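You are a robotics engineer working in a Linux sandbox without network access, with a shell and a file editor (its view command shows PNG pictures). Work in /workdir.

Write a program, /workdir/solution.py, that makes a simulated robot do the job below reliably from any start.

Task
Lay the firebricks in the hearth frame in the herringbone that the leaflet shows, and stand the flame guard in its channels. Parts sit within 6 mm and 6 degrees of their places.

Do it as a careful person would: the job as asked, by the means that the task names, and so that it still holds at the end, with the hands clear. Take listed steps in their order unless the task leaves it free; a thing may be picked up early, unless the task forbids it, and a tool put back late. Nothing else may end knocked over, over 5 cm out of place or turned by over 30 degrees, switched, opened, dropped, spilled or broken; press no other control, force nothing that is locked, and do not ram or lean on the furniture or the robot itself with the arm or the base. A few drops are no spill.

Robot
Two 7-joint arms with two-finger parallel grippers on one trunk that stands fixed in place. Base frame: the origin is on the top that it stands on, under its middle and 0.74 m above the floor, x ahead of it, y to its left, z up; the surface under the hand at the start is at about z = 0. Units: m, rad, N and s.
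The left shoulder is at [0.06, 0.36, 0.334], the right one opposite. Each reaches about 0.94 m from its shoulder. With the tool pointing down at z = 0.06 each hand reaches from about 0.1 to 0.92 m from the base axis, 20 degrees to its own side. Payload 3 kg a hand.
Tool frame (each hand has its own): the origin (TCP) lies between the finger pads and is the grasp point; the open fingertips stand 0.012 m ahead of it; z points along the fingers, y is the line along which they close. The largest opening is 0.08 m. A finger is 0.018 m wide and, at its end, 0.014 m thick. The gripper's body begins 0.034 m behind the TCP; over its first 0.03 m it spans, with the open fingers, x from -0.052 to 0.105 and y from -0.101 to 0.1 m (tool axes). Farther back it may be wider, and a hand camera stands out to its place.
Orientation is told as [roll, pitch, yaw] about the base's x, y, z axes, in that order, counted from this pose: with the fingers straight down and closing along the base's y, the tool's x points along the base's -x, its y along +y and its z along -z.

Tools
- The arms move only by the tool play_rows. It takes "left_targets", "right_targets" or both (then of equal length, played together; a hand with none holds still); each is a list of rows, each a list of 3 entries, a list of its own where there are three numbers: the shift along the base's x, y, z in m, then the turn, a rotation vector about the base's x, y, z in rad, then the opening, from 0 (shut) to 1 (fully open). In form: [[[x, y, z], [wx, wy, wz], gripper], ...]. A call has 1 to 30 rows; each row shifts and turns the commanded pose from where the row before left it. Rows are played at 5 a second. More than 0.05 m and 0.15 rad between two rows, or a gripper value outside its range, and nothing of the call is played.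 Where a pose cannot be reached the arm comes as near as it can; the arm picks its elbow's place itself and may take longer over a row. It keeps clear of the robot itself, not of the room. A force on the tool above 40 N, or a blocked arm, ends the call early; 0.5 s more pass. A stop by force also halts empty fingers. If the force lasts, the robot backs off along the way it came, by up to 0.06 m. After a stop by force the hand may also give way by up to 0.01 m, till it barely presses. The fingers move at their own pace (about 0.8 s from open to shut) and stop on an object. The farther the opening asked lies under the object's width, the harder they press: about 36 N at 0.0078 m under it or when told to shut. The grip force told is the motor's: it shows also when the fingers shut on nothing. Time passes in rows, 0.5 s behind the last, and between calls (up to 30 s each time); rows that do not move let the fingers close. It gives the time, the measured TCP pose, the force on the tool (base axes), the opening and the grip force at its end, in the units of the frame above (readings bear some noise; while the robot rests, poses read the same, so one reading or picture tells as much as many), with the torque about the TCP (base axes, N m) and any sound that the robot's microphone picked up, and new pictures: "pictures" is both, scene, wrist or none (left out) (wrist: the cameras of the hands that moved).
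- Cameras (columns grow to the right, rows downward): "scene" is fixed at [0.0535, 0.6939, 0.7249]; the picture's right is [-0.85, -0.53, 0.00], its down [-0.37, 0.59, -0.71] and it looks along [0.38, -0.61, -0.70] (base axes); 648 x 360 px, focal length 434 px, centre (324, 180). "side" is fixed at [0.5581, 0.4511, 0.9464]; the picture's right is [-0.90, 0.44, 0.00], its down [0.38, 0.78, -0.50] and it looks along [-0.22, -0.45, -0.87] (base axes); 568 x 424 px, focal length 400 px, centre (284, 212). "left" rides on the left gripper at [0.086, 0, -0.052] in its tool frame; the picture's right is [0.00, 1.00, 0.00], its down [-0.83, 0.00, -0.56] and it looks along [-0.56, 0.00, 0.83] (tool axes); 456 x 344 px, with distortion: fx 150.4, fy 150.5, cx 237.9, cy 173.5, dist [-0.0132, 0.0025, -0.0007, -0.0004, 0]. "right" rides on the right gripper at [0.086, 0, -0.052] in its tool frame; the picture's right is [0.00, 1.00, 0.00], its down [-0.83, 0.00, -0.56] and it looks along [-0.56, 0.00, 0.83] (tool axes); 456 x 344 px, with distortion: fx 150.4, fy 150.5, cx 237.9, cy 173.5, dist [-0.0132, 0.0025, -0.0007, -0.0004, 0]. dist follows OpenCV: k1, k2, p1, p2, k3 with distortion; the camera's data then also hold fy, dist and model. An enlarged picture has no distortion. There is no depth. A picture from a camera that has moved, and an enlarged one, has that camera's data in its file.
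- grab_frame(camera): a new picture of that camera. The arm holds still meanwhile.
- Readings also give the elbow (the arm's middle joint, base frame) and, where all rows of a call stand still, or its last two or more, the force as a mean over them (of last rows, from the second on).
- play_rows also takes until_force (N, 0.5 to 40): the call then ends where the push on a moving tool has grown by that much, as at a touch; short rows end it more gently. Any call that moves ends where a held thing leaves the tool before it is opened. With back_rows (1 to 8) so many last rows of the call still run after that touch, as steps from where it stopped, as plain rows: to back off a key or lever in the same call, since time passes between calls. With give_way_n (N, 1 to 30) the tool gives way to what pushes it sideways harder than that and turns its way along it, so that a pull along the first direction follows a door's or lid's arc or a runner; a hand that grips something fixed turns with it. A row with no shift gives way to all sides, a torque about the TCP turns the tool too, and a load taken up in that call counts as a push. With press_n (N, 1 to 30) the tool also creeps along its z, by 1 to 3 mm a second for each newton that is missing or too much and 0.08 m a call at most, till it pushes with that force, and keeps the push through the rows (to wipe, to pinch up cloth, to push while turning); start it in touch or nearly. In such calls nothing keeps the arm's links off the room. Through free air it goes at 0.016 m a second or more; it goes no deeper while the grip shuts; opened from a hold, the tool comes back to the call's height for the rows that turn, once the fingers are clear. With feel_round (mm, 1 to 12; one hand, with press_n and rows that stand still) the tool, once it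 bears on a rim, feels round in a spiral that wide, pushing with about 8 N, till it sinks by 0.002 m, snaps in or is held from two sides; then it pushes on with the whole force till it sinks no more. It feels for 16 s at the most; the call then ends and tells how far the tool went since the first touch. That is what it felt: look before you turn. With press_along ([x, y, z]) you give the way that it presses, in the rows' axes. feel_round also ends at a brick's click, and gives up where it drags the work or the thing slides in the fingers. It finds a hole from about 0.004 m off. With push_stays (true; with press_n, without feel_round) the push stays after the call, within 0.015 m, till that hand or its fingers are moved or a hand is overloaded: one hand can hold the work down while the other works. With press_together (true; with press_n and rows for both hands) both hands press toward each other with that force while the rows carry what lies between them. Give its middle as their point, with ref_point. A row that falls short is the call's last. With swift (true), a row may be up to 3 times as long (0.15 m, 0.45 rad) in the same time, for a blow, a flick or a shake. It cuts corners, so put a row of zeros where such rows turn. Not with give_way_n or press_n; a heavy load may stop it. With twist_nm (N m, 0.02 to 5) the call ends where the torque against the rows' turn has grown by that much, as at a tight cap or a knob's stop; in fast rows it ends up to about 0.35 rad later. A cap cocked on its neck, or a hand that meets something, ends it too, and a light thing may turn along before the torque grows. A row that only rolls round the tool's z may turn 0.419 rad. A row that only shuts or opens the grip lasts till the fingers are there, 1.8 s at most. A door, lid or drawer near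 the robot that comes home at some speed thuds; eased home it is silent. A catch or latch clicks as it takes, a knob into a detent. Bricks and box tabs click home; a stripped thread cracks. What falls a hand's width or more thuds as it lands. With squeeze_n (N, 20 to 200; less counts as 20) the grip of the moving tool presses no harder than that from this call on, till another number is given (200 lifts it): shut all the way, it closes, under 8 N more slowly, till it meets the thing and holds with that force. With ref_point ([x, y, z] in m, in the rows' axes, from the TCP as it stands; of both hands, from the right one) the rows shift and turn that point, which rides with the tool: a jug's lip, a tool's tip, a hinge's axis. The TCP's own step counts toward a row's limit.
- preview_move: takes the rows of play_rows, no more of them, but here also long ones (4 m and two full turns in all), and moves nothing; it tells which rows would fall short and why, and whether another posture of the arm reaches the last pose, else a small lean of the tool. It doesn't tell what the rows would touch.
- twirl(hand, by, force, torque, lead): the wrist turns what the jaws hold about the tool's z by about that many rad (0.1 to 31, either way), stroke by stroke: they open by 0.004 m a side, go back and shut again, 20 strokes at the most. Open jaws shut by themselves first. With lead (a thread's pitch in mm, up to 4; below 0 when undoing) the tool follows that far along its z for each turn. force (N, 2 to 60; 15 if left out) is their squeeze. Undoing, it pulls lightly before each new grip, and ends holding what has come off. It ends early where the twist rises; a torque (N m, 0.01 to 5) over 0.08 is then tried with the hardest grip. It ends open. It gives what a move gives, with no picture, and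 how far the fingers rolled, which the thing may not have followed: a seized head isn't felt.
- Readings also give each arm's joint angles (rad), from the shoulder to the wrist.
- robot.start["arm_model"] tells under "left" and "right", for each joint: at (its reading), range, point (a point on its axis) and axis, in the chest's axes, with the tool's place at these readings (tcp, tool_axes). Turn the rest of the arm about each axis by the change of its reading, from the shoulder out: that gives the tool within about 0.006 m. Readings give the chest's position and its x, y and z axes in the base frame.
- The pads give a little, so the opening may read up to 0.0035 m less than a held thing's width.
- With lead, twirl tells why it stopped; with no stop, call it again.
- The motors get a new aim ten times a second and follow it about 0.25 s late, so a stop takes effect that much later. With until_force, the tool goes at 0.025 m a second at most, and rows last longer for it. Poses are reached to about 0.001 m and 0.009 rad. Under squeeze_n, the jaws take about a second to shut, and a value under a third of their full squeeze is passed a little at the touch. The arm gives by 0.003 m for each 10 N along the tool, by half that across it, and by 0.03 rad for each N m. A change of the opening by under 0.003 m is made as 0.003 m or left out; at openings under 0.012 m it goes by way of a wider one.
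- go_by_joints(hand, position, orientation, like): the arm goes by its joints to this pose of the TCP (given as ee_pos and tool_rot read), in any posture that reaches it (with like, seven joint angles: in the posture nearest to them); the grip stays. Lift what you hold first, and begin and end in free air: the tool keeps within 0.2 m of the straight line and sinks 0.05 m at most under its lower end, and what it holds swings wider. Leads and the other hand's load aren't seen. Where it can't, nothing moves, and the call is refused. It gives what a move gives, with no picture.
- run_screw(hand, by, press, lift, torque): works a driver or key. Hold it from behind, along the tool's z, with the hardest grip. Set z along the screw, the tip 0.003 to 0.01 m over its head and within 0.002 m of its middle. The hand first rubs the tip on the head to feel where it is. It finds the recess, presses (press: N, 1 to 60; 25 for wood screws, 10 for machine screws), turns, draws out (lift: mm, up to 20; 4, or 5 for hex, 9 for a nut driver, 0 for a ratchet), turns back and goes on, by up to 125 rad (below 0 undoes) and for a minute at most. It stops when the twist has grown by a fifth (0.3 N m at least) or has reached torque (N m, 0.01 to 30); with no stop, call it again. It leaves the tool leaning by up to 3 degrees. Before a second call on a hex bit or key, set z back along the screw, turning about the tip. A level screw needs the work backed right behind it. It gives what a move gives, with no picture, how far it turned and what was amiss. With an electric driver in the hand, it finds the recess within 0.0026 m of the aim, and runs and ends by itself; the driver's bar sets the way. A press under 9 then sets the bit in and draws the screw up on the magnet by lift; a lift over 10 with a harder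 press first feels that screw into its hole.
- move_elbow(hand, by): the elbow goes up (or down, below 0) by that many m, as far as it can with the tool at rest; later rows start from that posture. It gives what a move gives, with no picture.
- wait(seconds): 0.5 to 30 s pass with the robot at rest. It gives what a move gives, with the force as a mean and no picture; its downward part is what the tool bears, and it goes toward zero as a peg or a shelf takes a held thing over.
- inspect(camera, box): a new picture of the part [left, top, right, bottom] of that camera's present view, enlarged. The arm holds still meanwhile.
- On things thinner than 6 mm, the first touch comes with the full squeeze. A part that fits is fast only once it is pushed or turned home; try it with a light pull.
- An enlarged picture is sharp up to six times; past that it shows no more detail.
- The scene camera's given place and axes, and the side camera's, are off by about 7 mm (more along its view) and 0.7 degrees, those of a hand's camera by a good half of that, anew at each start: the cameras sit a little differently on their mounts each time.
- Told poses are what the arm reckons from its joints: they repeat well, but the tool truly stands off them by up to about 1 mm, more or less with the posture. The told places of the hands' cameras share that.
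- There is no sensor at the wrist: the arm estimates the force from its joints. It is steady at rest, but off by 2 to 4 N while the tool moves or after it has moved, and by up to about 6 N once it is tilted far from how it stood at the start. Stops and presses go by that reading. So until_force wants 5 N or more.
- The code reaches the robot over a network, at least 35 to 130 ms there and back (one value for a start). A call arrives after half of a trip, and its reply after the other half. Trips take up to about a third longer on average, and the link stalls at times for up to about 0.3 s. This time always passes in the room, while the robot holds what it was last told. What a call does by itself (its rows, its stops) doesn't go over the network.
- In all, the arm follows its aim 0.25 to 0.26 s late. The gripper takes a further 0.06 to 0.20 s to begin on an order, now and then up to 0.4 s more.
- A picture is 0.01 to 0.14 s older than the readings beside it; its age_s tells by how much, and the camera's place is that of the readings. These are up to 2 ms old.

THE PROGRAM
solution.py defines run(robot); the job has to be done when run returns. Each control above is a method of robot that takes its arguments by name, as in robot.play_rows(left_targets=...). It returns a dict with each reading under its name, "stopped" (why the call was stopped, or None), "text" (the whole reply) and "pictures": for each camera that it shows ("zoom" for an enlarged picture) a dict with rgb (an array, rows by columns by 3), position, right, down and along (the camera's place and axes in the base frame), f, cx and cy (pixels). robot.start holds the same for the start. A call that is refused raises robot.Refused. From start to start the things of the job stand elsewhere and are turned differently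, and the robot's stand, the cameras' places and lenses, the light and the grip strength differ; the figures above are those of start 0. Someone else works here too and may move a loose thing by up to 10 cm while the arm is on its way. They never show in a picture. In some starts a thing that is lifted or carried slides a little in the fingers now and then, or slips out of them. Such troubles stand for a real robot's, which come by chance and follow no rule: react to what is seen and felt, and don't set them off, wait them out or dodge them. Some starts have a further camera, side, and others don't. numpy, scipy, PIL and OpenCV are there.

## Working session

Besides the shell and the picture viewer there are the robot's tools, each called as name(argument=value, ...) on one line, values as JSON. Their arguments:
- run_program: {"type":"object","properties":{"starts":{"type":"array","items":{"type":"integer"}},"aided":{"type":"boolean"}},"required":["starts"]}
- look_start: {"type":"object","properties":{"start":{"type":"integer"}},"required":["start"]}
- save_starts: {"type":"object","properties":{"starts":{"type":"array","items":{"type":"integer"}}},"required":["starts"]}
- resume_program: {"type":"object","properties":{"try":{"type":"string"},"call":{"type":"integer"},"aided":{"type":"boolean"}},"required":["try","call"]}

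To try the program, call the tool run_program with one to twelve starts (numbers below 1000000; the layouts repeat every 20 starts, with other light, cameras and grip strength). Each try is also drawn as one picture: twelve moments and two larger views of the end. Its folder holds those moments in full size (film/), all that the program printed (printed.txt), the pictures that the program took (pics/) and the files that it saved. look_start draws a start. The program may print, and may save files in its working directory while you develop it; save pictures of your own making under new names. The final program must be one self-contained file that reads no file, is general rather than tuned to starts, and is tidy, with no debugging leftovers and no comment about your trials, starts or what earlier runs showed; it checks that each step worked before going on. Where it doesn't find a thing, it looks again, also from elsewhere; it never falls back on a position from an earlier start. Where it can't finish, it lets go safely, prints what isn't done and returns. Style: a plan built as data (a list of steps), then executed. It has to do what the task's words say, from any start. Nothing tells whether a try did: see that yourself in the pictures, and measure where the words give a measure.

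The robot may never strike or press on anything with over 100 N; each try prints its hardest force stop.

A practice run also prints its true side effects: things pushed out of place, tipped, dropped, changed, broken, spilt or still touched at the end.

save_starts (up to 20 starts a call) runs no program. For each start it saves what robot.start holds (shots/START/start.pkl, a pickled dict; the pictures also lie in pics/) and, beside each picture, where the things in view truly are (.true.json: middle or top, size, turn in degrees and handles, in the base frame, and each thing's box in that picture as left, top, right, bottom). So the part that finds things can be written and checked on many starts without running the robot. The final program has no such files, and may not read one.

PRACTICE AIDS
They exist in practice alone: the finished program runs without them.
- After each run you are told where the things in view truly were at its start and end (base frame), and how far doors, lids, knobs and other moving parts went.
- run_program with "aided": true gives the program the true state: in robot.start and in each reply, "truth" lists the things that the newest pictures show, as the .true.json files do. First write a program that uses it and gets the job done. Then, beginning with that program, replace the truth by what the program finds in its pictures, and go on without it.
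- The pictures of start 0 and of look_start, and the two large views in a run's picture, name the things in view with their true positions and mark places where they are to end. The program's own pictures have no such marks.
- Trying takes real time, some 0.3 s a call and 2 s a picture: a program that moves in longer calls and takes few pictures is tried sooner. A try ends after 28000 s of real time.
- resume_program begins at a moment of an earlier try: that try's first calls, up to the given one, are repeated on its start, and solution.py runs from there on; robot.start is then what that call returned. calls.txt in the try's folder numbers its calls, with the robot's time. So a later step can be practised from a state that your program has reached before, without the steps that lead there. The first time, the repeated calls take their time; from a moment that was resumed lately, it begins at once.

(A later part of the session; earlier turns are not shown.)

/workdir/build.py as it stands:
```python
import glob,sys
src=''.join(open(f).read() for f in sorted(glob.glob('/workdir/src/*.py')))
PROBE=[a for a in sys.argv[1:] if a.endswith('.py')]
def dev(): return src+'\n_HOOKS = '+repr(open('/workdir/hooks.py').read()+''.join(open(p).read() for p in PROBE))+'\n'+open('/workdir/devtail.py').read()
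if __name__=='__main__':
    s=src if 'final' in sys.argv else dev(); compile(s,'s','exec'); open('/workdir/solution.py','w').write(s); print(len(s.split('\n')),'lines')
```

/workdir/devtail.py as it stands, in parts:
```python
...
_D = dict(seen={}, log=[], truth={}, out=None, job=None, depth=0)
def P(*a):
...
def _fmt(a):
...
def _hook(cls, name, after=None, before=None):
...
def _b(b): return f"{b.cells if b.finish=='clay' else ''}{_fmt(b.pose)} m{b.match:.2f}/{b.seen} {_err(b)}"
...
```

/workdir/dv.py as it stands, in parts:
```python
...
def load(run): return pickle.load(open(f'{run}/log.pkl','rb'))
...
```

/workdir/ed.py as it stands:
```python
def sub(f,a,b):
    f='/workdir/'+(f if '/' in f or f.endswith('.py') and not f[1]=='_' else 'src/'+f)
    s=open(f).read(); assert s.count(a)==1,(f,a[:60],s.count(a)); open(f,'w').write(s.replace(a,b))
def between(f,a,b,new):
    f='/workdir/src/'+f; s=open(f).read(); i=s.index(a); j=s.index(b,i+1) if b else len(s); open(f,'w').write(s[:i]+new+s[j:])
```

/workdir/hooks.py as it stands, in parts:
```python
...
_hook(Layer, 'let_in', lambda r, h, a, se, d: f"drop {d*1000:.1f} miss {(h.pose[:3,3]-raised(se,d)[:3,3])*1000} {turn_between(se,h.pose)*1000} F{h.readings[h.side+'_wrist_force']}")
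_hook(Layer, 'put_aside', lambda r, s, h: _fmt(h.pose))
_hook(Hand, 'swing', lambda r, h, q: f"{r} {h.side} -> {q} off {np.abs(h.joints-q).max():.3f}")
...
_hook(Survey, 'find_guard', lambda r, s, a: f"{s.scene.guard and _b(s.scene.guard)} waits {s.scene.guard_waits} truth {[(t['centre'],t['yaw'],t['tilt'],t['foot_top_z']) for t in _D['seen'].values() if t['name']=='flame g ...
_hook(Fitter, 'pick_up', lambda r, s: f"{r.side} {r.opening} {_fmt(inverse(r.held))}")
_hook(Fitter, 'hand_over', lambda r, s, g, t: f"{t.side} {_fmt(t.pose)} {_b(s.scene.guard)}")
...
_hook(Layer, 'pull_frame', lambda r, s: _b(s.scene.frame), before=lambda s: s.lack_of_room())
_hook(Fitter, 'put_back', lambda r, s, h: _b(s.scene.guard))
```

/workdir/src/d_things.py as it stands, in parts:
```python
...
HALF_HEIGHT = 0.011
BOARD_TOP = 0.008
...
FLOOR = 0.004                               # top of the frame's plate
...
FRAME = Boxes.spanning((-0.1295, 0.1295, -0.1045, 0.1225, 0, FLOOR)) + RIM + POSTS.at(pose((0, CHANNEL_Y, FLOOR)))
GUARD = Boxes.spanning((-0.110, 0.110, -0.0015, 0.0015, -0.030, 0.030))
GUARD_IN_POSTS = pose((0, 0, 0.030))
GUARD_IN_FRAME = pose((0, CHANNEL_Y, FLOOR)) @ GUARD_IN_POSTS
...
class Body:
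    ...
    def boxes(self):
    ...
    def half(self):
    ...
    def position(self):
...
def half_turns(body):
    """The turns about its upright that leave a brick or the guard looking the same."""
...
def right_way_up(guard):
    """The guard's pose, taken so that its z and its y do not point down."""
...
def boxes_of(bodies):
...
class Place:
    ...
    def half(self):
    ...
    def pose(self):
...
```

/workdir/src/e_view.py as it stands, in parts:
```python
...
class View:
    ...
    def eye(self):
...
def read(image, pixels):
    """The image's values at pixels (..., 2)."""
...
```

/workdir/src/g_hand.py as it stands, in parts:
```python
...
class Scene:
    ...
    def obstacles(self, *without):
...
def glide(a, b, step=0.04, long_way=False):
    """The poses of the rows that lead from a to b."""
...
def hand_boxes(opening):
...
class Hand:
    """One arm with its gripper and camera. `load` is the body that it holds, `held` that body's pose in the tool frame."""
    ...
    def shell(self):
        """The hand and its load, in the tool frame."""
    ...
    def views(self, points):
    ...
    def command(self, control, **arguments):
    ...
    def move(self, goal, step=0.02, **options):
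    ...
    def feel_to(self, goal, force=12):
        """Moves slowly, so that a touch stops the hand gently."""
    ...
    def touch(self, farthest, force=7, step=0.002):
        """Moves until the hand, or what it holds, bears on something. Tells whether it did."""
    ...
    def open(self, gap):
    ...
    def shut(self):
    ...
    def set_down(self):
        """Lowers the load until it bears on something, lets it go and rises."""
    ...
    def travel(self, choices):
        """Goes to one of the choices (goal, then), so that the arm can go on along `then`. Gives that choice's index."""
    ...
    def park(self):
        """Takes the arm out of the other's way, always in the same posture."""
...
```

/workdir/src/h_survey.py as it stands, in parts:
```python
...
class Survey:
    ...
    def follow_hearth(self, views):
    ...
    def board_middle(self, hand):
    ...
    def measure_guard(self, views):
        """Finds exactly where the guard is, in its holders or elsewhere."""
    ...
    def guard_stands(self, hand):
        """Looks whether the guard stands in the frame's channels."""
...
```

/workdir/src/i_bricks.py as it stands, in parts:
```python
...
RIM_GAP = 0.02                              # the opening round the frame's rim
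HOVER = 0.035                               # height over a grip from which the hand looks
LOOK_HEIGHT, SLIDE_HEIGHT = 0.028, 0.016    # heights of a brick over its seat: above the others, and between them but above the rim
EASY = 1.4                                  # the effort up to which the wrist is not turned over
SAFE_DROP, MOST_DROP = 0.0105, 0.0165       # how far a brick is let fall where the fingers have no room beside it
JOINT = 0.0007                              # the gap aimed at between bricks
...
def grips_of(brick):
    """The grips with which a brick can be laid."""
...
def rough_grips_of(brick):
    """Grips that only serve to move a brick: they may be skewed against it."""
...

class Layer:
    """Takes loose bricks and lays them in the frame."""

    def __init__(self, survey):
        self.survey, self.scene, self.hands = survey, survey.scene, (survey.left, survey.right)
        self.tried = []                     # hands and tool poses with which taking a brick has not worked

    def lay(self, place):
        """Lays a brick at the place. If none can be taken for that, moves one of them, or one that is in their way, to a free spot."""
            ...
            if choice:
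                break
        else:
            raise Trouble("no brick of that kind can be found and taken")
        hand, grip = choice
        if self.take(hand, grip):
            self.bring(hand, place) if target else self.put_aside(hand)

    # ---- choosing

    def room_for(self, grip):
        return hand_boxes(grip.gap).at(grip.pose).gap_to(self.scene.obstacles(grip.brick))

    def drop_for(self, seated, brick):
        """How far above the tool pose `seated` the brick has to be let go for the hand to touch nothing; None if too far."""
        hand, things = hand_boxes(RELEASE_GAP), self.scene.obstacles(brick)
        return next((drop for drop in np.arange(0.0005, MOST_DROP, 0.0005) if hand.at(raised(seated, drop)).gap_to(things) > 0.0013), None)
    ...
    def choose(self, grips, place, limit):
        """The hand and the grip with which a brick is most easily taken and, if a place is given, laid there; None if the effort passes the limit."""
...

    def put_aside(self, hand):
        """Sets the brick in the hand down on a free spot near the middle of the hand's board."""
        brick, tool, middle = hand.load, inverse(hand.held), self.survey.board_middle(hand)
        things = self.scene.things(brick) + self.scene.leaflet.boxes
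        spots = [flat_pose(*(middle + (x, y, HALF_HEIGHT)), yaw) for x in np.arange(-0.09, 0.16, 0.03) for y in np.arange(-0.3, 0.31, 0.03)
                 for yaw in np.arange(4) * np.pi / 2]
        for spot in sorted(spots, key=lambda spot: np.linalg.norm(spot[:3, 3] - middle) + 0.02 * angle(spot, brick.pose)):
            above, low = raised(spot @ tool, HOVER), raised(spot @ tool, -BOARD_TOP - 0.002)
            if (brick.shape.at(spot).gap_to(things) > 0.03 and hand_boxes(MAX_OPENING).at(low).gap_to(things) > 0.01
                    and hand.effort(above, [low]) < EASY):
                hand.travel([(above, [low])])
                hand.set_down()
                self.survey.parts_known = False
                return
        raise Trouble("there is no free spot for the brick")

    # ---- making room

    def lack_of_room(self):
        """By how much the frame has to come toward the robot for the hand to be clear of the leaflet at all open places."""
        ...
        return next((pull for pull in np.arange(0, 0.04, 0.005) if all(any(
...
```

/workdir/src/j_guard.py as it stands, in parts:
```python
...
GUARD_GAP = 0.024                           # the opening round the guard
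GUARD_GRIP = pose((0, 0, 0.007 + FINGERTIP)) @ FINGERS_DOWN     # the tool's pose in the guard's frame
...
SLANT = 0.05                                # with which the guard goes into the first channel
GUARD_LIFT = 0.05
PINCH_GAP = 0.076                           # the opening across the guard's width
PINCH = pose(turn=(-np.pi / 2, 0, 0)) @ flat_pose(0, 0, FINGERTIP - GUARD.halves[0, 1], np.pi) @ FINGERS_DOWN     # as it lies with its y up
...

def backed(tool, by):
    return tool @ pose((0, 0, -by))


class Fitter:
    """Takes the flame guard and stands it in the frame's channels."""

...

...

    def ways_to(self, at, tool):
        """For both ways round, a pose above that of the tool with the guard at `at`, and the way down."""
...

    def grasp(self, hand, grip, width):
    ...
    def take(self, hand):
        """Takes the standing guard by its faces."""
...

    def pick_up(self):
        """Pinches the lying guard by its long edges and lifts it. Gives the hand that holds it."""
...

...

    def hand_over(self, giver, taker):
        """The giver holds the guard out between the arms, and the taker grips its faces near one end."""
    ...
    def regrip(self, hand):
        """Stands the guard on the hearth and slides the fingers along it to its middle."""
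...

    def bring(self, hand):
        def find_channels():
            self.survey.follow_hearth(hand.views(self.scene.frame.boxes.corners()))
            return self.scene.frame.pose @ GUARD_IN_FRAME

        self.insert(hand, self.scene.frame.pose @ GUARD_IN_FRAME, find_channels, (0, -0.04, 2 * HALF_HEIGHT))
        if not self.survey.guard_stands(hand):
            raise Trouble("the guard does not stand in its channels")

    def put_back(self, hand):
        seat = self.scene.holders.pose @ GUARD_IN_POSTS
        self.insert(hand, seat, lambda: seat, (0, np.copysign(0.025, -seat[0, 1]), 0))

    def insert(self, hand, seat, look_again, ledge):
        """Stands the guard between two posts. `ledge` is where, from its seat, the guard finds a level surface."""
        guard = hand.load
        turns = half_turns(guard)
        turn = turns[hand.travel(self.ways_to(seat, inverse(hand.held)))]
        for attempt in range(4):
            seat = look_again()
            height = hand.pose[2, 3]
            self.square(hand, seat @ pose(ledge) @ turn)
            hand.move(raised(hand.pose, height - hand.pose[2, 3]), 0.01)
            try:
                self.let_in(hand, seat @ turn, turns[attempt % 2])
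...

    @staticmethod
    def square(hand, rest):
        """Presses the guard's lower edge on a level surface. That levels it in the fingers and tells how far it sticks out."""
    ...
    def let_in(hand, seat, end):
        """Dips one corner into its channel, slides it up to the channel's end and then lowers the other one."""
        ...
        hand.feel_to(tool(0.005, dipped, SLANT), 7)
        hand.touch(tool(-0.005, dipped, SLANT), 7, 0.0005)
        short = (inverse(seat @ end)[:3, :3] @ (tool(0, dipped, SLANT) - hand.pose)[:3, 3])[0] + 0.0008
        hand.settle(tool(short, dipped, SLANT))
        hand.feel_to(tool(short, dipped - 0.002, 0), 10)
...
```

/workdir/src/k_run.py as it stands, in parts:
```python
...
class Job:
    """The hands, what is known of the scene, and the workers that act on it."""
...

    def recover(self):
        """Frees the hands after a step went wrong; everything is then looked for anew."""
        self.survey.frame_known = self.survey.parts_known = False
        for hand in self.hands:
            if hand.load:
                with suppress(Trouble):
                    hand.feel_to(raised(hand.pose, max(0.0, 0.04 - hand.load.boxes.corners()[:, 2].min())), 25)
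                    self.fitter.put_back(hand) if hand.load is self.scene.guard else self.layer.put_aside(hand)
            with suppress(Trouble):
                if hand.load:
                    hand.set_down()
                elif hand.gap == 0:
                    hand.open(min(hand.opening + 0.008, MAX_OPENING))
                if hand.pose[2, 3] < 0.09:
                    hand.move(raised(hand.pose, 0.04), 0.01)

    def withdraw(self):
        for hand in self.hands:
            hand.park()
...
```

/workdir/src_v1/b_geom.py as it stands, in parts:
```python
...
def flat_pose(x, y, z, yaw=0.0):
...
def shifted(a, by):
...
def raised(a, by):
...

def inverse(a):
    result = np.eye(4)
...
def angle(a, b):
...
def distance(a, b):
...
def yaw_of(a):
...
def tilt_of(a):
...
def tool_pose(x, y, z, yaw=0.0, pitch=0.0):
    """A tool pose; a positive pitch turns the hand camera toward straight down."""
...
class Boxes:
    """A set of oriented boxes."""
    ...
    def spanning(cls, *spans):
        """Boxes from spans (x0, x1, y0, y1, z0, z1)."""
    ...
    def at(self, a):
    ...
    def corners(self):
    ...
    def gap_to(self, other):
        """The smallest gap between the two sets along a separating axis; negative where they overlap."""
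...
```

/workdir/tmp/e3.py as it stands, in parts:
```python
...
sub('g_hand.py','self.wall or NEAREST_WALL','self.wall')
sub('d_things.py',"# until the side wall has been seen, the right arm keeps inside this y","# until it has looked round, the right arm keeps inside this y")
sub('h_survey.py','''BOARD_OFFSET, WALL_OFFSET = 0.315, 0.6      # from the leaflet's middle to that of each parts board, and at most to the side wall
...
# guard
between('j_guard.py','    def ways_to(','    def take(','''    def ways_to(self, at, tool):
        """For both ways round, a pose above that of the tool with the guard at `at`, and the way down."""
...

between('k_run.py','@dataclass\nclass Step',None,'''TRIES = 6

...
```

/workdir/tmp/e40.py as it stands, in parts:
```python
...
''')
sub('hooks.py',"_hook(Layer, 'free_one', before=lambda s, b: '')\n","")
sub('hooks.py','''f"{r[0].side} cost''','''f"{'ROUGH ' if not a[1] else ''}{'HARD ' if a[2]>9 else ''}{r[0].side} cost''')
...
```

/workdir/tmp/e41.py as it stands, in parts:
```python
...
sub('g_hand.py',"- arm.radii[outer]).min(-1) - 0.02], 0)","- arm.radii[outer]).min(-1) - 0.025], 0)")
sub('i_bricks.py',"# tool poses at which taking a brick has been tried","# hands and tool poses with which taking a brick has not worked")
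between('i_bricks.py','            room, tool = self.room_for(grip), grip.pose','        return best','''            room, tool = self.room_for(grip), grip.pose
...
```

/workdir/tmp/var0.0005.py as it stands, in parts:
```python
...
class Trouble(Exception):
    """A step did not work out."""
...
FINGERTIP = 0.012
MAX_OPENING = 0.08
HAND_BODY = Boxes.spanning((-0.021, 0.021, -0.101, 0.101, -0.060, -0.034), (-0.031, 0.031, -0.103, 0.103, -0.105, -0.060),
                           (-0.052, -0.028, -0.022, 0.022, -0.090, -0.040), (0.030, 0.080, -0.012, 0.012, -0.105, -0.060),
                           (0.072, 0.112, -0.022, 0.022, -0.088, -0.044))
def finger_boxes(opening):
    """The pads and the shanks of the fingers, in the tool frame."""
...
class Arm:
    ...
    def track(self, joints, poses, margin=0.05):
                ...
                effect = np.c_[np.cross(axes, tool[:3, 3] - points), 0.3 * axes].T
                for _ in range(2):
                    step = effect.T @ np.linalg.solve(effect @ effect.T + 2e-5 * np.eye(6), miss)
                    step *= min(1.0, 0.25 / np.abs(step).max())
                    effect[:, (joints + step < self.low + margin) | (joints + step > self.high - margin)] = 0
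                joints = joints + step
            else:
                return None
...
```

```bash
cd /workdir; grep -v "is_seated True\|as much as was asked" runs/026_start36/out.txt | cut -c1-260
```

```text
[6] swing True right -> [-0.1 -0.7  0.1  2.4  0.   1.4 -0. ] off 0.008 8s
[11] measure_guard (307.1,-363.9,8.7 y-90.8 t89.5) m1.00/296 err[-0.9 -0.9 -1.3] 0.2/-0.5 waits False 0s
[13] touch True short [1.2 0.  7.5] F[0.5, 1.8, 2.5] None 2s
[14] grasp left 0.0595 (308.2,-363.6,20.7 y-90.6 t0.7) F[1.1, 0.7, 1.7] 1s
[15] pick_up left 0.0595 (0.0,10.5,0.0 y-0.0 t90.0) 17s
[21] swing True left -> [ 1.9 -0.6 -1.3  2.6  0.   0.3 -2.6] off 0.024 9s
[29] grasp right 0.0029 (330.6,-22.7,274.7 y163.5 t51.4) F[-1.4, -2.0, 3.5] 2s
[34] swing True left -> [-0.1 -0.7  0.1  2.4  0.   1.4 -0. ] off 0.009 8s
[34] hand_over right (330.8,-22.3,273.5 y163.7 t50.9) (419.8,-9.1,260.8 y0.5 t47.0) m1.00/169 err[ 0.8 -2.1  0.8] 0.5/0.0 33s
[42] touch True short [ 0.2  0.2 15. ] F[0.9, 1.0, 0.7] (361.3,-27.8,57.2 y169.1 t0.2) m1.00/169 err[-1.7  0.2  1.2] 0.1/0.2 5s
[42] square (-90.0,0.0,20.0 y-180.0 t22.9) (361.3,-27.8,57.2 y169.1 t0.2) m1.00/169 err[-1.7  0.2  1.2] 0.1/0.2 12s
[46] grasp right 0.0029 (360.6,-28.5,75.1 y-10.8 t0.4) F[0.8, -0.3, 1.4] 2s
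[47] regrip (360.7,-28.7,106.6 y169.2 t0.4) m1.00/169 err[-2.3  0.3 -0.4] 0.2/0.4 36s
[51] follow_hearth (360.9,-28.9,-0.2 y169.2 t0.2) m0.00/0 err[ 0.2  1.3 -0.2] -0.8/0.2 0s
[56] touch True short [ 0.1 -0.1 14. ] F[2.3, 0.3, 1.1] (347.0,-102.4,56.0 y169.2 t0.2) m1.00/169 err[-2.   0.6  0. ] 0.2/0.2 5s
[56] square (0.0,-0.0,19.0 y180.0 t0.0) (347.0,-102.4,56.0 y169.2 t0.2) m1.00/169 err[-2.   0.6  0. ] 0.2/0.2 11s
[63] touch True short [ 3.  -0.8  0. ] F[4.3, -1.6, -1.8] (336.0,-141.3,57.6 y169.3 t3.0) m1.00/169 err[-2.   0.7 -0.4] 0.3/-0.0 8s
[68] touch False short [ 0.3 -0.5  0.9] F[2.3, -2.2, 0.2] (338.7,-142.0,34.0 y169.2 t0.2) m1.00/169 err[-2.3  0.   0. ] 0.2/0.2 6s
[68] let_in (0.6,0.4,-0.1 y-0.0 t0.3) (338.7,-142.0,34.0 y169.2 t0.2) m1.00/169 err[-2.3  0.   0. ] 0.2/0.2 33s
[75] guard_stands True off (-1.6,-0.3,-0.4 y-0.2 t0.3) (341.1,-141.7,33.7 y169.1 t0.1) m1.00/268 err[ 0.1  0.3 -0.3] 0.1/0.1 6s
[76] swing True right -> [-0.1 -0.7  0.1  2.4  0.   1.4 -0. ] off 0.006 2s
```

```bash
cd /workdir; python - <<'E'
import pickle,glob,numpy as np
for d in sorted(glob.glob('runs/01[5-9]_start*')+glob.glob('runs/021_start*')):
    try: s,l=pickle.load(open(d+'/log.pkl','rb'))
    except Exception: continue
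    g={}; n=0
    for k,(name,a,r) in enumerate(l):
        if isinstance(r,str) or name not in('play_rows','go_by_joints'): continue
        for side in('left','right'):
            rows=a.get(side+'_targets')
            if rows and rows[0][2]==0 and side not in g: g[side]=(k,r['clock'],np.array(r[side+'_ee_pos']),r[side+'_opening']); n+=1
            elif side in g and ('left the tool' in (r['stopped'] or '') or r[side+'_opening']<0.001):
                k0,t0,p0,o=g.pop(side); print(d[5:],'grasp',n,'dt %.1f'%(r['clock']-t0),'calls',k-k0,'moved',(np.array(r[side+'_ee_pos'])-p0).round(3),'o',o,name)
            elif rows and rows[0][2]>0: g.pop(side,None)
E
```

```text
016_start14 grasp 13 dt 1.4 calls 1 moved [-0.    -0.     0.035] o 0.0484 play_rows
016_start2 grasp 1 dt 4.0 calls 5 moved [-0.056 -0.129  0.042] o 0.0482 play_rows
016_start3 grasp 2 dt 4.3 calls 5 moved [-0.026 -0.087  0.041] o 0.0484 play_rows
016_start3 grasp 7 dt 3.8 calls 5 moved [ 0.072 -0.109  0.043] o 0.0484 play_rows
018_start22 grasp 6 dt 4.2 calls 5 moved [ 0.031 -0.162  0.042] o 0.0483 play_rows
018_start22 grasp 13 dt 1.5 calls 1 moved [ 0.    -0.     0.035] o 0.0483 play_rows
018_start22 grasp 16 dt 1.8 calls 1 moved [0.    0.    0.035] o 0.0481 play_rows
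018_start23 grasp 5 dt 3.5 calls 5 moved [-0.02  -0.072  0.041] o 0.0483 play_rows
018_start23 grasp 14 dt 4.7 calls 5 moved [ 0.039 -0.224  0.041] o 0.0483 play_rows
018_start26 grasp 9 dt 1.6 calls 1 moved [-0.    -0.001  0.035] o 0.0481 play_rows
018_start26 grasp 12 dt 3.5 calls 5 moved [-0.033  0.069  0.042] o 0.048 play_rows
018_start27 grasp 11 dt 1.4 calls 1 moved [-0.     0.001  0.036] o 0.0482 play_rows
018_start28 grasp 8 dt 4.9 calls 5 moved [0.035 0.115 0.042] o 0.0485 play_rows
018_start31 grasp 1 dt 1.6 calls 1 moved [0.001 0.    0.035] o 0.0483 play_rows
018_start31 grasp 8 dt 16.2 calls 11 moved [ 0.146 -0.575  0.016] o 0.0486 play_rows
018_start31 grasp 9 dt 3.8 calls 5 moved [-0.014  0.105  0.041] o 0.0483 play_rows
019_start20 grasp 13 dt 3.9 calls 5 moved [-0.011  0.082  0.042] o 0.0482 play_rows
019_start35 grasp 1 dt 14.6 calls 14 moved [-0.326 -0.248  0.013] o 0.0484 play_rows
021_start45 grasp 10 dt 3.6 calls 5 moved [-0.02   0.086  0.042] o 0.0483 play_rows
```

```bash
cd /workdir; cat > tmp/e1.py <<'E'
import sys; sys.path.insert(0,'.')
from ed import *
open('src/hh_worker.py','w').write('''# ---------------------------------------------------------------------------------- moving things out of the way

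HOVER = 0.035                               # height over a grip from which the hand looks
EASY = 1.4                                  # the effort up to which the wrist is not turned over
DRAG = 0.05


class Worker:
    """What the work on the bricks and that on the guard have in common."""

    def __init__(self, survey):
        self.survey, self.scene, self.hands = survey, survey.scene, (survey.left, survey.right)
        self.tried = []                     # hands and tool poses with which taking a thing has not worked
        self.drags = []

    def put_aside(self, hand):
        """Sets what the hand holds down on a free spot near the middle of the hand's board."""
        body, tool, middle = hand.load, inverse(hand.held), self.survey.board_middle(hand)
        lie = min((pose(turn=(roll, 0, 0)) for roll in (0, np.pi / 2, -np.pi / 2)), key=lambda lie: (lie @ tool)[2, 2])
        lie = raised(lie, -body.shape.at(lie).corners()[:, 2].min())
        things = self.scene.things(body) + self.scene.leaflet.boxes
        spots = [flat_pose(*(middle + (x, y, 0)), yaw) @ lie for x in np.arange(-0.09, 0.16, 0.03) for y in np.arange(-0.3, 0.31, 0.03)
                 for yaw in np.arange(4) * np.pi / 2]
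        hand.other.park()
        for spot in sorted(spots, key=lambda spot: np.linalg.norm(spot[:3, 3] - middle) + 0.02 * angle(spot, body.pose)):
            above, low = raised(spot @ tool, HOVER), raised(spot @ tool, -BOARD_TOP - 0.002)
            if (body.shape.at(spot).gap_to(things) > 0.03 and hand_boxes(MAX_OPENING).at(low).gap_to(things) > 0.01
                    and hand.effort(above, [low]) < EASY):
                hand.travel([(above, [low])])
                hand.set_down()
                self.survey.parts_known = False
                return
        raise Trouble("there is no free spot to set it down")

    def drag(self, bodies):
        """Presses the fingertips on one of the bodies, which leave them no room for a grip, and draws it clear."""
        scene, choices = self.scene, []
        for body, heading in itertools.product(bodies, np.arange(16) * np.pi / 8):
            way, things = DRAG * flat_pose(0, 0, 0, heading)[:3, 0], scene.things(body) + scene.leaflet.boxes
            gaps = [body.shape.at(shifted(body.pose, share * way)).gap_to(things) for share in (0, 0.3, 0.6, 1)]
            x, y, z = body.position + way
            strayed = min(np.linalg.norm(self.survey.board_middle(hand)[:2] - (x, y)) for hand in self.hands)
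            if min(gaps) > min(gaps[0], 0) - 0.002:
                choices.append((strayed - 10 * min(gaps[-1], 0.03) + 0.2 * sum(old @ way > 0 for old in self.drags), body, way))
        for _, body, way in sorted(choices, key=lambda choice: choice[0]):
            top = body.position[2] + body.half.min() / np.abs(body.pose[2, body.half.argmin()]).clip(0.5)
            tools = [tool_pose(*body.position[:2], top + FINGERTIP, yaw_of(body.pose) + k * np.pi / 2) for k in range(4)]
            ways = [(raised(tool, HOVER), [tool, shifted(tool, way)]) for tool in tools
                    if min(HAND_BODY.at(at).gap_to(scene.obstacles(body)) for at in (tool, shifted(tool, way))) > 0.005]
            effort, hand = min(((hand.effort(*way), hand) for hand in self.hands for way in ways), key=lambda pair: pair[0], default=(np.inf, None))
            if effort < np.inf:
                break
        else:
            raise Trouble("there is no room to take it, nor to draw it clear")
        self.drags.append(way)
        hand.other.park()
        hand.gap = 0.012
        _, (tool, _) = ways[hand.travel(ways)]
        if not hand.touch(raised(tool, -0.008)):
            raise Trouble("it is not where it was")
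        hand.command(hand.robot.play_rows, **hand.rows(glide(hand.pose, shifted(hand.pose, way), 0.003)), press_n=12)
        hand.move(raised(hand.pose, HOVER), 0.01)
        body.pose = shifted(body.pose, way)
        self.survey.frame_known = self.survey.parts_known = False


''')
sub('i_bricks.py','HOVER = 0.035                               # height over a grip from which the hand looks\n','')
sub('i_bricks.py','EASY = 1.4                                  # the effort up to which the wrist is not turned over\n','')
between('i_bricks.py','class Layer:','    # ---- choosing','''class Layer(Worker):
    """Takes loose bricks and lays them in the frame."""

    def lay(self, place):
        """Lays a brick at the place. Where that cannot be done yet, moves a brick to a free spot: one that lies on the hearth,
        one of the right kind that cannot be held for laying, or one that is in the way of those."""
        loose, hearth = self.scene.loose, OVER_HEARTH.at(self.scene.frame.pose)
        strays = [brick for brick in loose if brick.boxes.gap_to(hearth) < 0]
        fitting = [brick for brick in strays or loose if brick.cells == place.cells]
        bricks = strays or fitting
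        neighbours = [other for other in loose if other not in bricks and other.boxes.gap_to(boxes_of(bricks)) < 0.03]
        if not bricks:
            raise Trouble("no brick of that kind is to be seen")
        for group, target, limit in ((fitting, place, EASY), (bricks, None, EASY), (fitting, place, np.inf), (bricks, None, np.inf), (neighbours, None, np.inf)):
            choice = self.choose([grip for brick in group for grip in (*grips_of(brick), *(() if target else rough_grips_of(brick)))], target, limit)
            if choice:
                hand, grip = choice
                if self.take(hand, grip):
                    self.bring(hand, place) if target else self.put_aside(hand)
                return
        self.drag(bricks)

''')
between('i_bricks.py','    def put_aside(self, hand):','    # ---- making room','')
sub('d_things.py','GUARD = Boxes','OVER_HEARTH = Boxes.spanning((-0.13, 0.13, -0.105, 0.122, FLOOR, 0.1))\nGUARD = Boxes')
between('j_guard.py','class Fitter:','    def ways_to(','''class Fitter(Worker):
    """Takes the flame guard and stands it in the frame's channels."""

    @property
    def seat(self):
        return self.scene.frame.pose @ GUARD_IN_FRAME

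    def stand(self):
        guard = self.scene.guard
        if not guard:
            raise Trouble("the flame guard is not to be seen")
        guard.pose = right_way_up(guard)
        if tilt_of(guard.pose) < 0.7:
            hand = min(self.hands, key=lambda hand: sum(min(hand.effort(*way) for way in self.ways_to(at, GUARD_GRIP)) for at in (guard.pose, self.seat)))
            if distance(guard.pose, self.seat) > 0.006 or not self.survey.guard_stands(hand):
                self.take(hand)
                self.bring(hand)
        elif choice := self.choose_pinch():
            giver, turn, pinch = choice
            self.pick_up(giver, turn, pinch)
            self.hand_over(giver, giver.other)
            self.regrip(giver.other)
            self.bring(giver.other)
        else:
            self.drag([guard])

''')
between('j_guard.py','    def pick_up(self):','    def hand_over(','''    def choose_pinch(self):
        """The hand, the way round and the spot at which the lying guard is best pinched; None if there is no room."""
        scene, guard = self.scene, self.scene.guard

        def cost(hand, turn, pinch):
            tool = guard.pose @ turn @ pinch
            room = min(HAND_BODY.at(tool).gap_to(scene.obstacles(guard)), finger_boxes(PINCH_GAP).at(backed(tool, 0.002)).gap_to(scene.things(guard)))
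            if room < 0 or sum(distance(tool, old) < 0.04 for _, old in self.tried) > 1:
                return np.inf
            return hand.effort(backed(tool, GUARD_LIFT), [tool]) + 20 * pinch[0, 3] + sum(distance(tool, old) < 0.02 for _, old in self.tried)

        choices = itertools.product(self.hands, (np.eye(4), pose(turn=(0, np.pi, 0))), [shifted(PINCH, (along, 0, 0)) for along in (0, 0.015, 0.03)])
        lowest, choice = min(((cost(*choice), choice) for choice in choices), key=lambda pair: pair[0])
        return choice if lowest < np.inf else None

    def pick_up(self, hand, turn, pinch):
        """Pinches the lying guard by its long edges and lifts it."""
        guard = self.scene.guard
        guard.pose = guard.pose @ turn
        self.tried.append((hand, guard.pose @ pinch))
        hand.other.park()
        hand.gap = PINCH_GAP
        hand.travel([(backed(guard.pose @ pinch, GUARD_LIFT), [guard.pose @ pinch])])
        self.survey.measure_guard(hand.views(guard.boxes.corners()))
        tool = guard.pose @ pinch
        hand.move(backed(tool, 0.012), 0.01)
        self.grasp(hand, pinch if hand.touch(backed(tool, -0.006), 6, 0.001) else backed(pinch, -0.006), 2 * guard.half[2])
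        hand.move(raised(hand.pose, 0.07), 0.01)
        self.tried.pop()

''')
between('j_guard.py','    def bring(self, hand):','    @staticmethod\n    def square','''    def bring(self, hand):
        guard = hand.load
        turns = half_turns(guard)
        turn = turns[hand.travel(self.ways_to(self.seat, inverse(hand.held)))]
        for attempt in range(4):
            self.survey.follow_hearth(hand.views(self.scene.frame.boxes.corners()))
            self.square(hand, self.seat @ LEDGE @ turn)
            hand.move(raised(hand.pose, GUARD_LIFT - LEDGE[2, 3]), 0.01)
            try:
                self.let_in(hand, self.seat @ turn, turns[attempt % 2])
                break
            except Trouble:
                if not hand.load:
                    raise
                hand.feel_to(raised(self.seat @ turn @ inverse(hand.held), GUARD_LIFT), 25)
        else:
            raise Trouble("the guard does not go between the posts")
        hand.open(GUARD_GAP)
        guard.pose = self.seat @ turn
        hand.move(raised(hand.pose, GUARD_LIFT), 0.01)
        if not self.survey.guard_stands(hand):
            raise Trouble("the guard does not stand in its channels")

''')
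sub('j_guard.py','SLANT = ','LEDGE = pose((0, -0.04, 2 * HALF_HEIGHT))   # from its seat to where it stands on the bricks\nSLANT = ')
sub('j_guard.py','''        hand.touch(tool(-0.005, dipped, SLANT), 7, 0.0005)
        short = (inverse(seat @ end)[:3, :3] @ (tool(0, dipped, SLANT) - hand.pose)[:3, 3])[0] + 0.0008
''','''        for _ in range(2):
            hand.touch(tool(-0.005, dipped, SLANT), 7, 0.0005)
            short = (inverse(seat @ end)[:3, :3] @ (tool(0, dipped, SLANT) - hand.pose)[:3, 3])[0] + 0.0008
            if short < 0.003:
                break
''')
between('k_run.py','    def recover(self):','    def withdraw(','''    def recover(self):
        """Frees the hands after a step went wrong; everything is then looked for anew."""
        scene = self.scene
        self.survey.frame_known = self.survey.parts_known = False
        for hand in sorted(self.hands, key=lambda hand: bool(hand.load)):
            if hand.load:
                with suppress(Trouble):
                    hand.feel_to(raised(hand.pose, max(0.0, 0.04 - hand.load.boxes.corners()[:, 2].min())), 25)
                    self.layer.put_aside(hand)
            with suppress(Trouble):
                if hand.load:
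                    hand.set_down()
                elif hand.gap == 0:
                    hand.open(min(hand.opening + 0.008, MAX_OPENING))
                if hand.pose[2, 3] < 0.09 or hand.shell.at(hand.pose).gap_to(scene.things()) < 0.01:
                    hand.move(backed(hand.pose, 0.04), 0.01)

''')
sub('j_guard.py','''def backed(tool, by):
    return tool @ pose((0, 0, -by))


''','')
sub('b_geom.py','def inverse(a):','''def backed(tool, by):
    return tool @ pose((0, 0, -by))


def inverse(a):''')
s=open('hooks.py').read()
s=s.replace("_hook(Layer, 'put_aside'","_hook(Worker, 'put_aside'").replace('''_hook(Fitter, 'put_back', lambda r, s, h: _b(s.scene.guard))''','''_hook(Worker, 'drag', lambda r, s, b: f"{s.drags[-1]*1000} {[_b(x) for x in b]}")''')
s=s.replace('''lambda r, s: f"{r.side} {r.opening} {_fmt(inverse(r.held))}"''','''lambda r, s, h, *a: f"{h.side} {h.opening} {_fmt(inverse(h.held))}"''')
open('hooks.py','w').write(s)
E
python tmp/e1.py; ls src; cat > tmp/p4.py <<'E'
def T(hand):
    hand.robot.inspect(camera='scene',box=[0,0,600,340]); P([(t['centre'],t['yaw']) for t in _D['truth'] if t['name']=='flame guard'])
def run(robot):
    job=Job(robot); job.hands[1].park(); job.scene.guard_waits=False; job.scene.guard.pose=flat_pose(0.3085,-0.3613,0.0084,1.55)@pose(turn=(1.55,0,0))
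    job.fitter.drag([job.scene.guard]); T(job.hands[0]); job.fitter.drag([job.scene.guard]); T(job.hands[0]); job.withdraw()
E
python mkres.py 023_start36 529 tmp/p4.py
```

```text
a_head.py
b_geom.py
c_arm.py
d_things.py
e_view.py
f_find.py
g_hand.py
h_survey.py
hh_worker.py
i_bricks.py
j_guard.py
k_run.py
ok
```

resume_program(try="023_start36", call=529, aided=true)

```text
start 36: the program ran to its end; ended at 700 s after 11 calls; force stops 0; side effects: none; picture: runs/027_start36/film.png
truly, at the start (base frame, m): hearth frame middle [0.359, -0.039, 0.015], turned 170.0 degrees; long firebrick middle [0.345, -0.494, 0.019], turned -100.0 degrees; square firebrick middle [0.4, -0.379, 0.019], turned 179.0 degrees; long firebrick middle [0.335, -0.3, 0.019], turned -90.0 degrees; square firebrick middle [0.419, -0.284, 0.019], turned -178.0 degrees; long firebrick middle [0.251, -0.459, 0.019], turned 107.0 degrees; long firebrick middle [0.222, -0.293, 0.019], turned -109.0 degrees; long firebrick middle [0.322, 0.212, 0.019], turned -93.0 degrees; long firebrick middle [0.471, 0.369, 0.019], turned -151.0 degrees; long firebrick middle [0.207, 0.19, 0.019], turned -104.0 degrees; square firebrick middle [0.408, 0.223, 0.019], turned -93.0 degrees; square firebrick middle [0.486, 0.268, 0.019], turned 27.0 degrees; long firebrick middle [0.21, 0.31, 0.019], turned -126.0 degrees; flame guard middle [0.5, -0.365, 0.038], turned -90.0 degrees; firebrick hearth leaflet middle [0.639, -0.064, 0.133], turned -90.0 degrees; parts board middle [0.365, -0.366, 0.017], turned -90.0 degrees
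truly, at the end (base frame, m): hearth frame middle [0.359, -0.039, 0.015], turned 170.0 degrees; long firebrick middle [0.459, -0.048, 0.015], turned -100.0 degrees; square firebrick middle [0.445, -0.122, 0.015], turned 80.0 degrees; long firebrick middle [0.32, 0.03, 0.015], turned 80.0 degrees; square firebrick middle [0.346, -0.102, 0.015], turned -100.0 degrees; long firebrick middle [0.272, -0.089, 0.015], turned 169.0 degrees; long firebrick middle [0.4, -0.087, 0.015], turned -100.0 degrees; long firebrick middle [0.262, -0.011, 0.015], turned -100.0 degrees; long firebrick middle [0.448, 0.03, 0.015], turned 170.0 degrees; long firebrick middle [0.39, -0.01, 0.015], turned 170.0 degrees; square firebrick middle [0.375, 0.044, 0.015], turned -10.0 degrees; square firebrick middle [0.275, 0.062, 0.015], turned 80.0 degrees; long firebrick middle [0.33, -0.049, 0.015], turned -10.0 degrees; flame guard middle [0.336, -0.366, 0.01], turned -93.0 degrees; parts board middle [0.367, -0.364, 0.017], turned -90.0 degrees; firebrick hearth leaflet middle [0.643, -0.064, 0.133], turned -89.0 degrees
CRASH ion.py", line 1022, in move
    self.follow(glide(self.pose, goal, step) + [goal], **options)
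    ~~~~~~~~~~~^^^^^^^^^^^^^^^^^^^^^^^^^^^^^^^^^^^^^^^^^^^^^^^^^^
  File "solution.py", line 1019, in follow
    raise Trouble(f"the {self.side} arm fell short")
<run_path>.Trouble: the left arm fell short
```

```bash
cd /workdir; grep -v "is_seated True\|as much as was asked" runs/027_start36/out.txt | cut -c1-260
```

```text
[6] swing True right -> [-0.1 -0.7  0.1  2.4  0.   1.4 -0. ] off 0.006 5s
[9] touch True short [-0.6  0.   9.3] F[0.7, 1.7, 1.4] None 3s
[11] drag TROUBLE the left arm fell short
[11] Traceback (most recent call last):
  File "solution.py", line 2096, in run
    try: _run(_Rec(robot))
         ~~~~^^^^^^^^^^^^^
  File "<string>", line 33, in run
  File "solution.py", line 2068, in g
    try: r = f(*a, **k)
             ~^^^^^^^^^
  File "solution.py", line 1486, in drag
    hand.move(raised(hand.pose, HOVER), 0.01)
    ~~~~~~~~~^^^^^^^^^^^^^^^^^^^^^^^^^^^^^^^^
  File "solution.py", line 1022, in move
    self.follow(glide(self.pose, goal, step) + [goal], **options)
    ~~~~~~~~~~~^^^^^^^^^^^^^^^^^^^^^^^^^^^^^^^^^^^^^^^^^^^^^^^^^^
  File "solution.py", line 1019, in follow
    raise Trouble(f"the {self.side} arm fell short")
<run_path>.Trouble: the left arm fell short
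```

```bash
cd /workdir; python - <<'E'
import pickle,numpy as np
s,l=pickle.load(open('runs/027_start36/log.pkl','rb'))
for n,a,r in l[8:]:
    print(n,len(a['left_targets']),np.sum([x[0] for x in a['left_targets']],0).round(4),r['left_ee_pos'],r['left_tool_rot'],r['left_wrist_force'],r['clock']); print('   ',[x for x in r['text'].split('\n') if not x.startswith(('left_','right_','chest','clock'))])
E
```

```text
play_rows 23 [ 0.0002 -0.0004 -0.0432] [0.3079, -0.3613, 0.0232] [0.0, 0.0, -1.592] [0.7, 1.7, 1.4] 694.1
    ["left joints allow a turn about the tool's z of: [3.665, -2.443]", "stopped in row 20 (left hand): the force on the tool changed by as much as was asked; the commanded pose now lies on the row's line, as far along as the tool got"]
play_rows 17 [0.05 0.   0.  ] [0.3562, -0.3623, 0.0232] [0.0, -0.003, -1.59] [-3.9, 2.2, 11.4] 698.1
    ["left joints allow a turn about the tool's z of: [3.491, -2.443]"]
play_rows 5 [0.    0.    0.035] [0.357, -0.3608, 0.0522] [0.002, -0.002, -1.592] [0.4, 0.8, 0.2] 699.7
    ["left joints allow a turn about the tool's z of: [3.491, -2.443]"]
```

```bash
cd /workdir; cat > tmp/e1.py <<'E'
import sys; sys.path.insert(0,'.')
from ed import *
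sub('hh_worker.py','''        hand.command(hand.robot.play_rows, **hand.rows(glide(hand.pose, shifted(hand.pose, way), 0.003)), press_n=12)
        hand.move(raised(hand.pose, HOVER), 0.01)
''','''        hand.command(hand.robot.play_rows, **hand.rows([hand.pose] * 5 + glide(hand.pose, shifted(hand.pose, way), 0.003)), press_n=18)
        hand.command(hand.robot.play_rows, **hand.rows(glide(hand.pose, raised(hand.pose, HOVER + 0.01), 0.01)))
''')
E
python tmp/e1.py; cat > tmp/stress.py <<'E'
_S=dict(rng=None,load=None,left=None,guard=0,bricks=0)
_follow=Hand.follow
def _f(s,path,**o):
    if _S['rng'] is None: _S['rng']=np.random.default_rng(int(abs(s.lens['f'])*1e4))
    rng=_S['rng']
    if not s.load:
        if not s.other.load: _S['load']=None
        return _follow(s,path,**o)
    if s.load is not _S['load']:
        _S['load']=s.load; g=s.load is s.scene.guard
        _S['left']=rng.uniform(0.03,0.45 if g else 0.55) if (_S['guard']<1 if g else _S['bricks']<5 and rng.random()<0.4) else 9
    for k,(a,b) in enumerate(zip([s.pose]+path,path)):
        _S['left']-=distance(a,b)
        if _S['left']<0:
            first=max(0,k-26); _follow(s,path[:first],**o); rows=s.rows(path[first:k+3]); gap=min(1,(s.opening+0.014)/MAX_OPENING)
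            for r in rows[s.side+'_targets'][k-first:]: r[2]=gap
            body=s.load; _S['guard' if body is s.scene.guard else 'bricks']+=1; _S['load']=None
            with suppress(Trouble): s.command(s.robot.play_rows,**rows,**o)
            s.open(gap*MAX_OPENING); s.shut(); P('DROP at',_fmt(body.pose),body.finish); raise Trouble('dropped')
    _follow(s,path,**o)
Hand.follow=_f
E
sed -i "s/'put_')/'put_','DROP','drag','find_guard','hand_over')/" st.py; python build.py tmp/stress.py
```

```text
2084 linesTraceback (most recent call last):
  File "/workdir/tmp/e1.py", line 3, in <module>
    sub('hh_worker.py','''        hand.command(hand.robot.play_rows, **hand.rows(glide(hand.pose, shifted(hand.pose, way), 0.003)), press_n=12)
    ~~~^^^^^^^^^^^^^^^^^^^^^^^^^^^^^^^^^^^^^^^^^^^^^^^^^^^^^^^^^^^^^^^^^^^^^^^^^^^^^^^^^^^^^^^^^^^^^^^^^^^^^^^^^^^^^^^^^^^^^^^^^^^^^^^^^^^^^^^^
            hand.move(raised(hand.pose, HOVER), 0.01)
            ^^^^^^^^^^^^^^^^^^^^^^^^^^^^^^^^^^^^^^^^^
    ''','''        hand.command(hand.robot.play_rows, **hand.rows([hand.pose] * 5 + glide(hand.pose, shifted(hand.pose, way), 0.003)), press_n=18)
    ^^^^^^^^^^^^^^^^^^^^^^^^^^^^^^^^^^^^^^^^^^^^^^^^^^^^^^^^^^^^^^^^^^^^^^^^^^^^^^^^^^^^^^^^^^^^^^^^^^^^^^^^^^^^^^^^^^^^^^^^^^^^^^^^^^^^^^^^^^^^^^
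            hand.command(hand.robot.play_rows, **hand.rows(glide(hand.pose, raised(hand.pose, HOVER + 0.01), 0.01)))
            ^^^^^^^^^^^^^^^^^^^^^^^^^^^^^^^^^^^^^^^^^^^^^^^^^^^^^^^^^^^^^^^^^^^^^^^^^^^^^^^^^^^^^^^^^^^^^^^^^^^^^^^^
    ''')
    ^^^^
  File "/workdir/ed.py", line 3, in sub
    s=open(f).read(); assert s.count(a)==1,(f,a[:60],s.count(a)); open(f,'w').write(s.replace(a,b))
      ~~~~^^^
FileNotFoundError: [Errno 2] No such file or directory: '/workdir/hh_worker.py'
```

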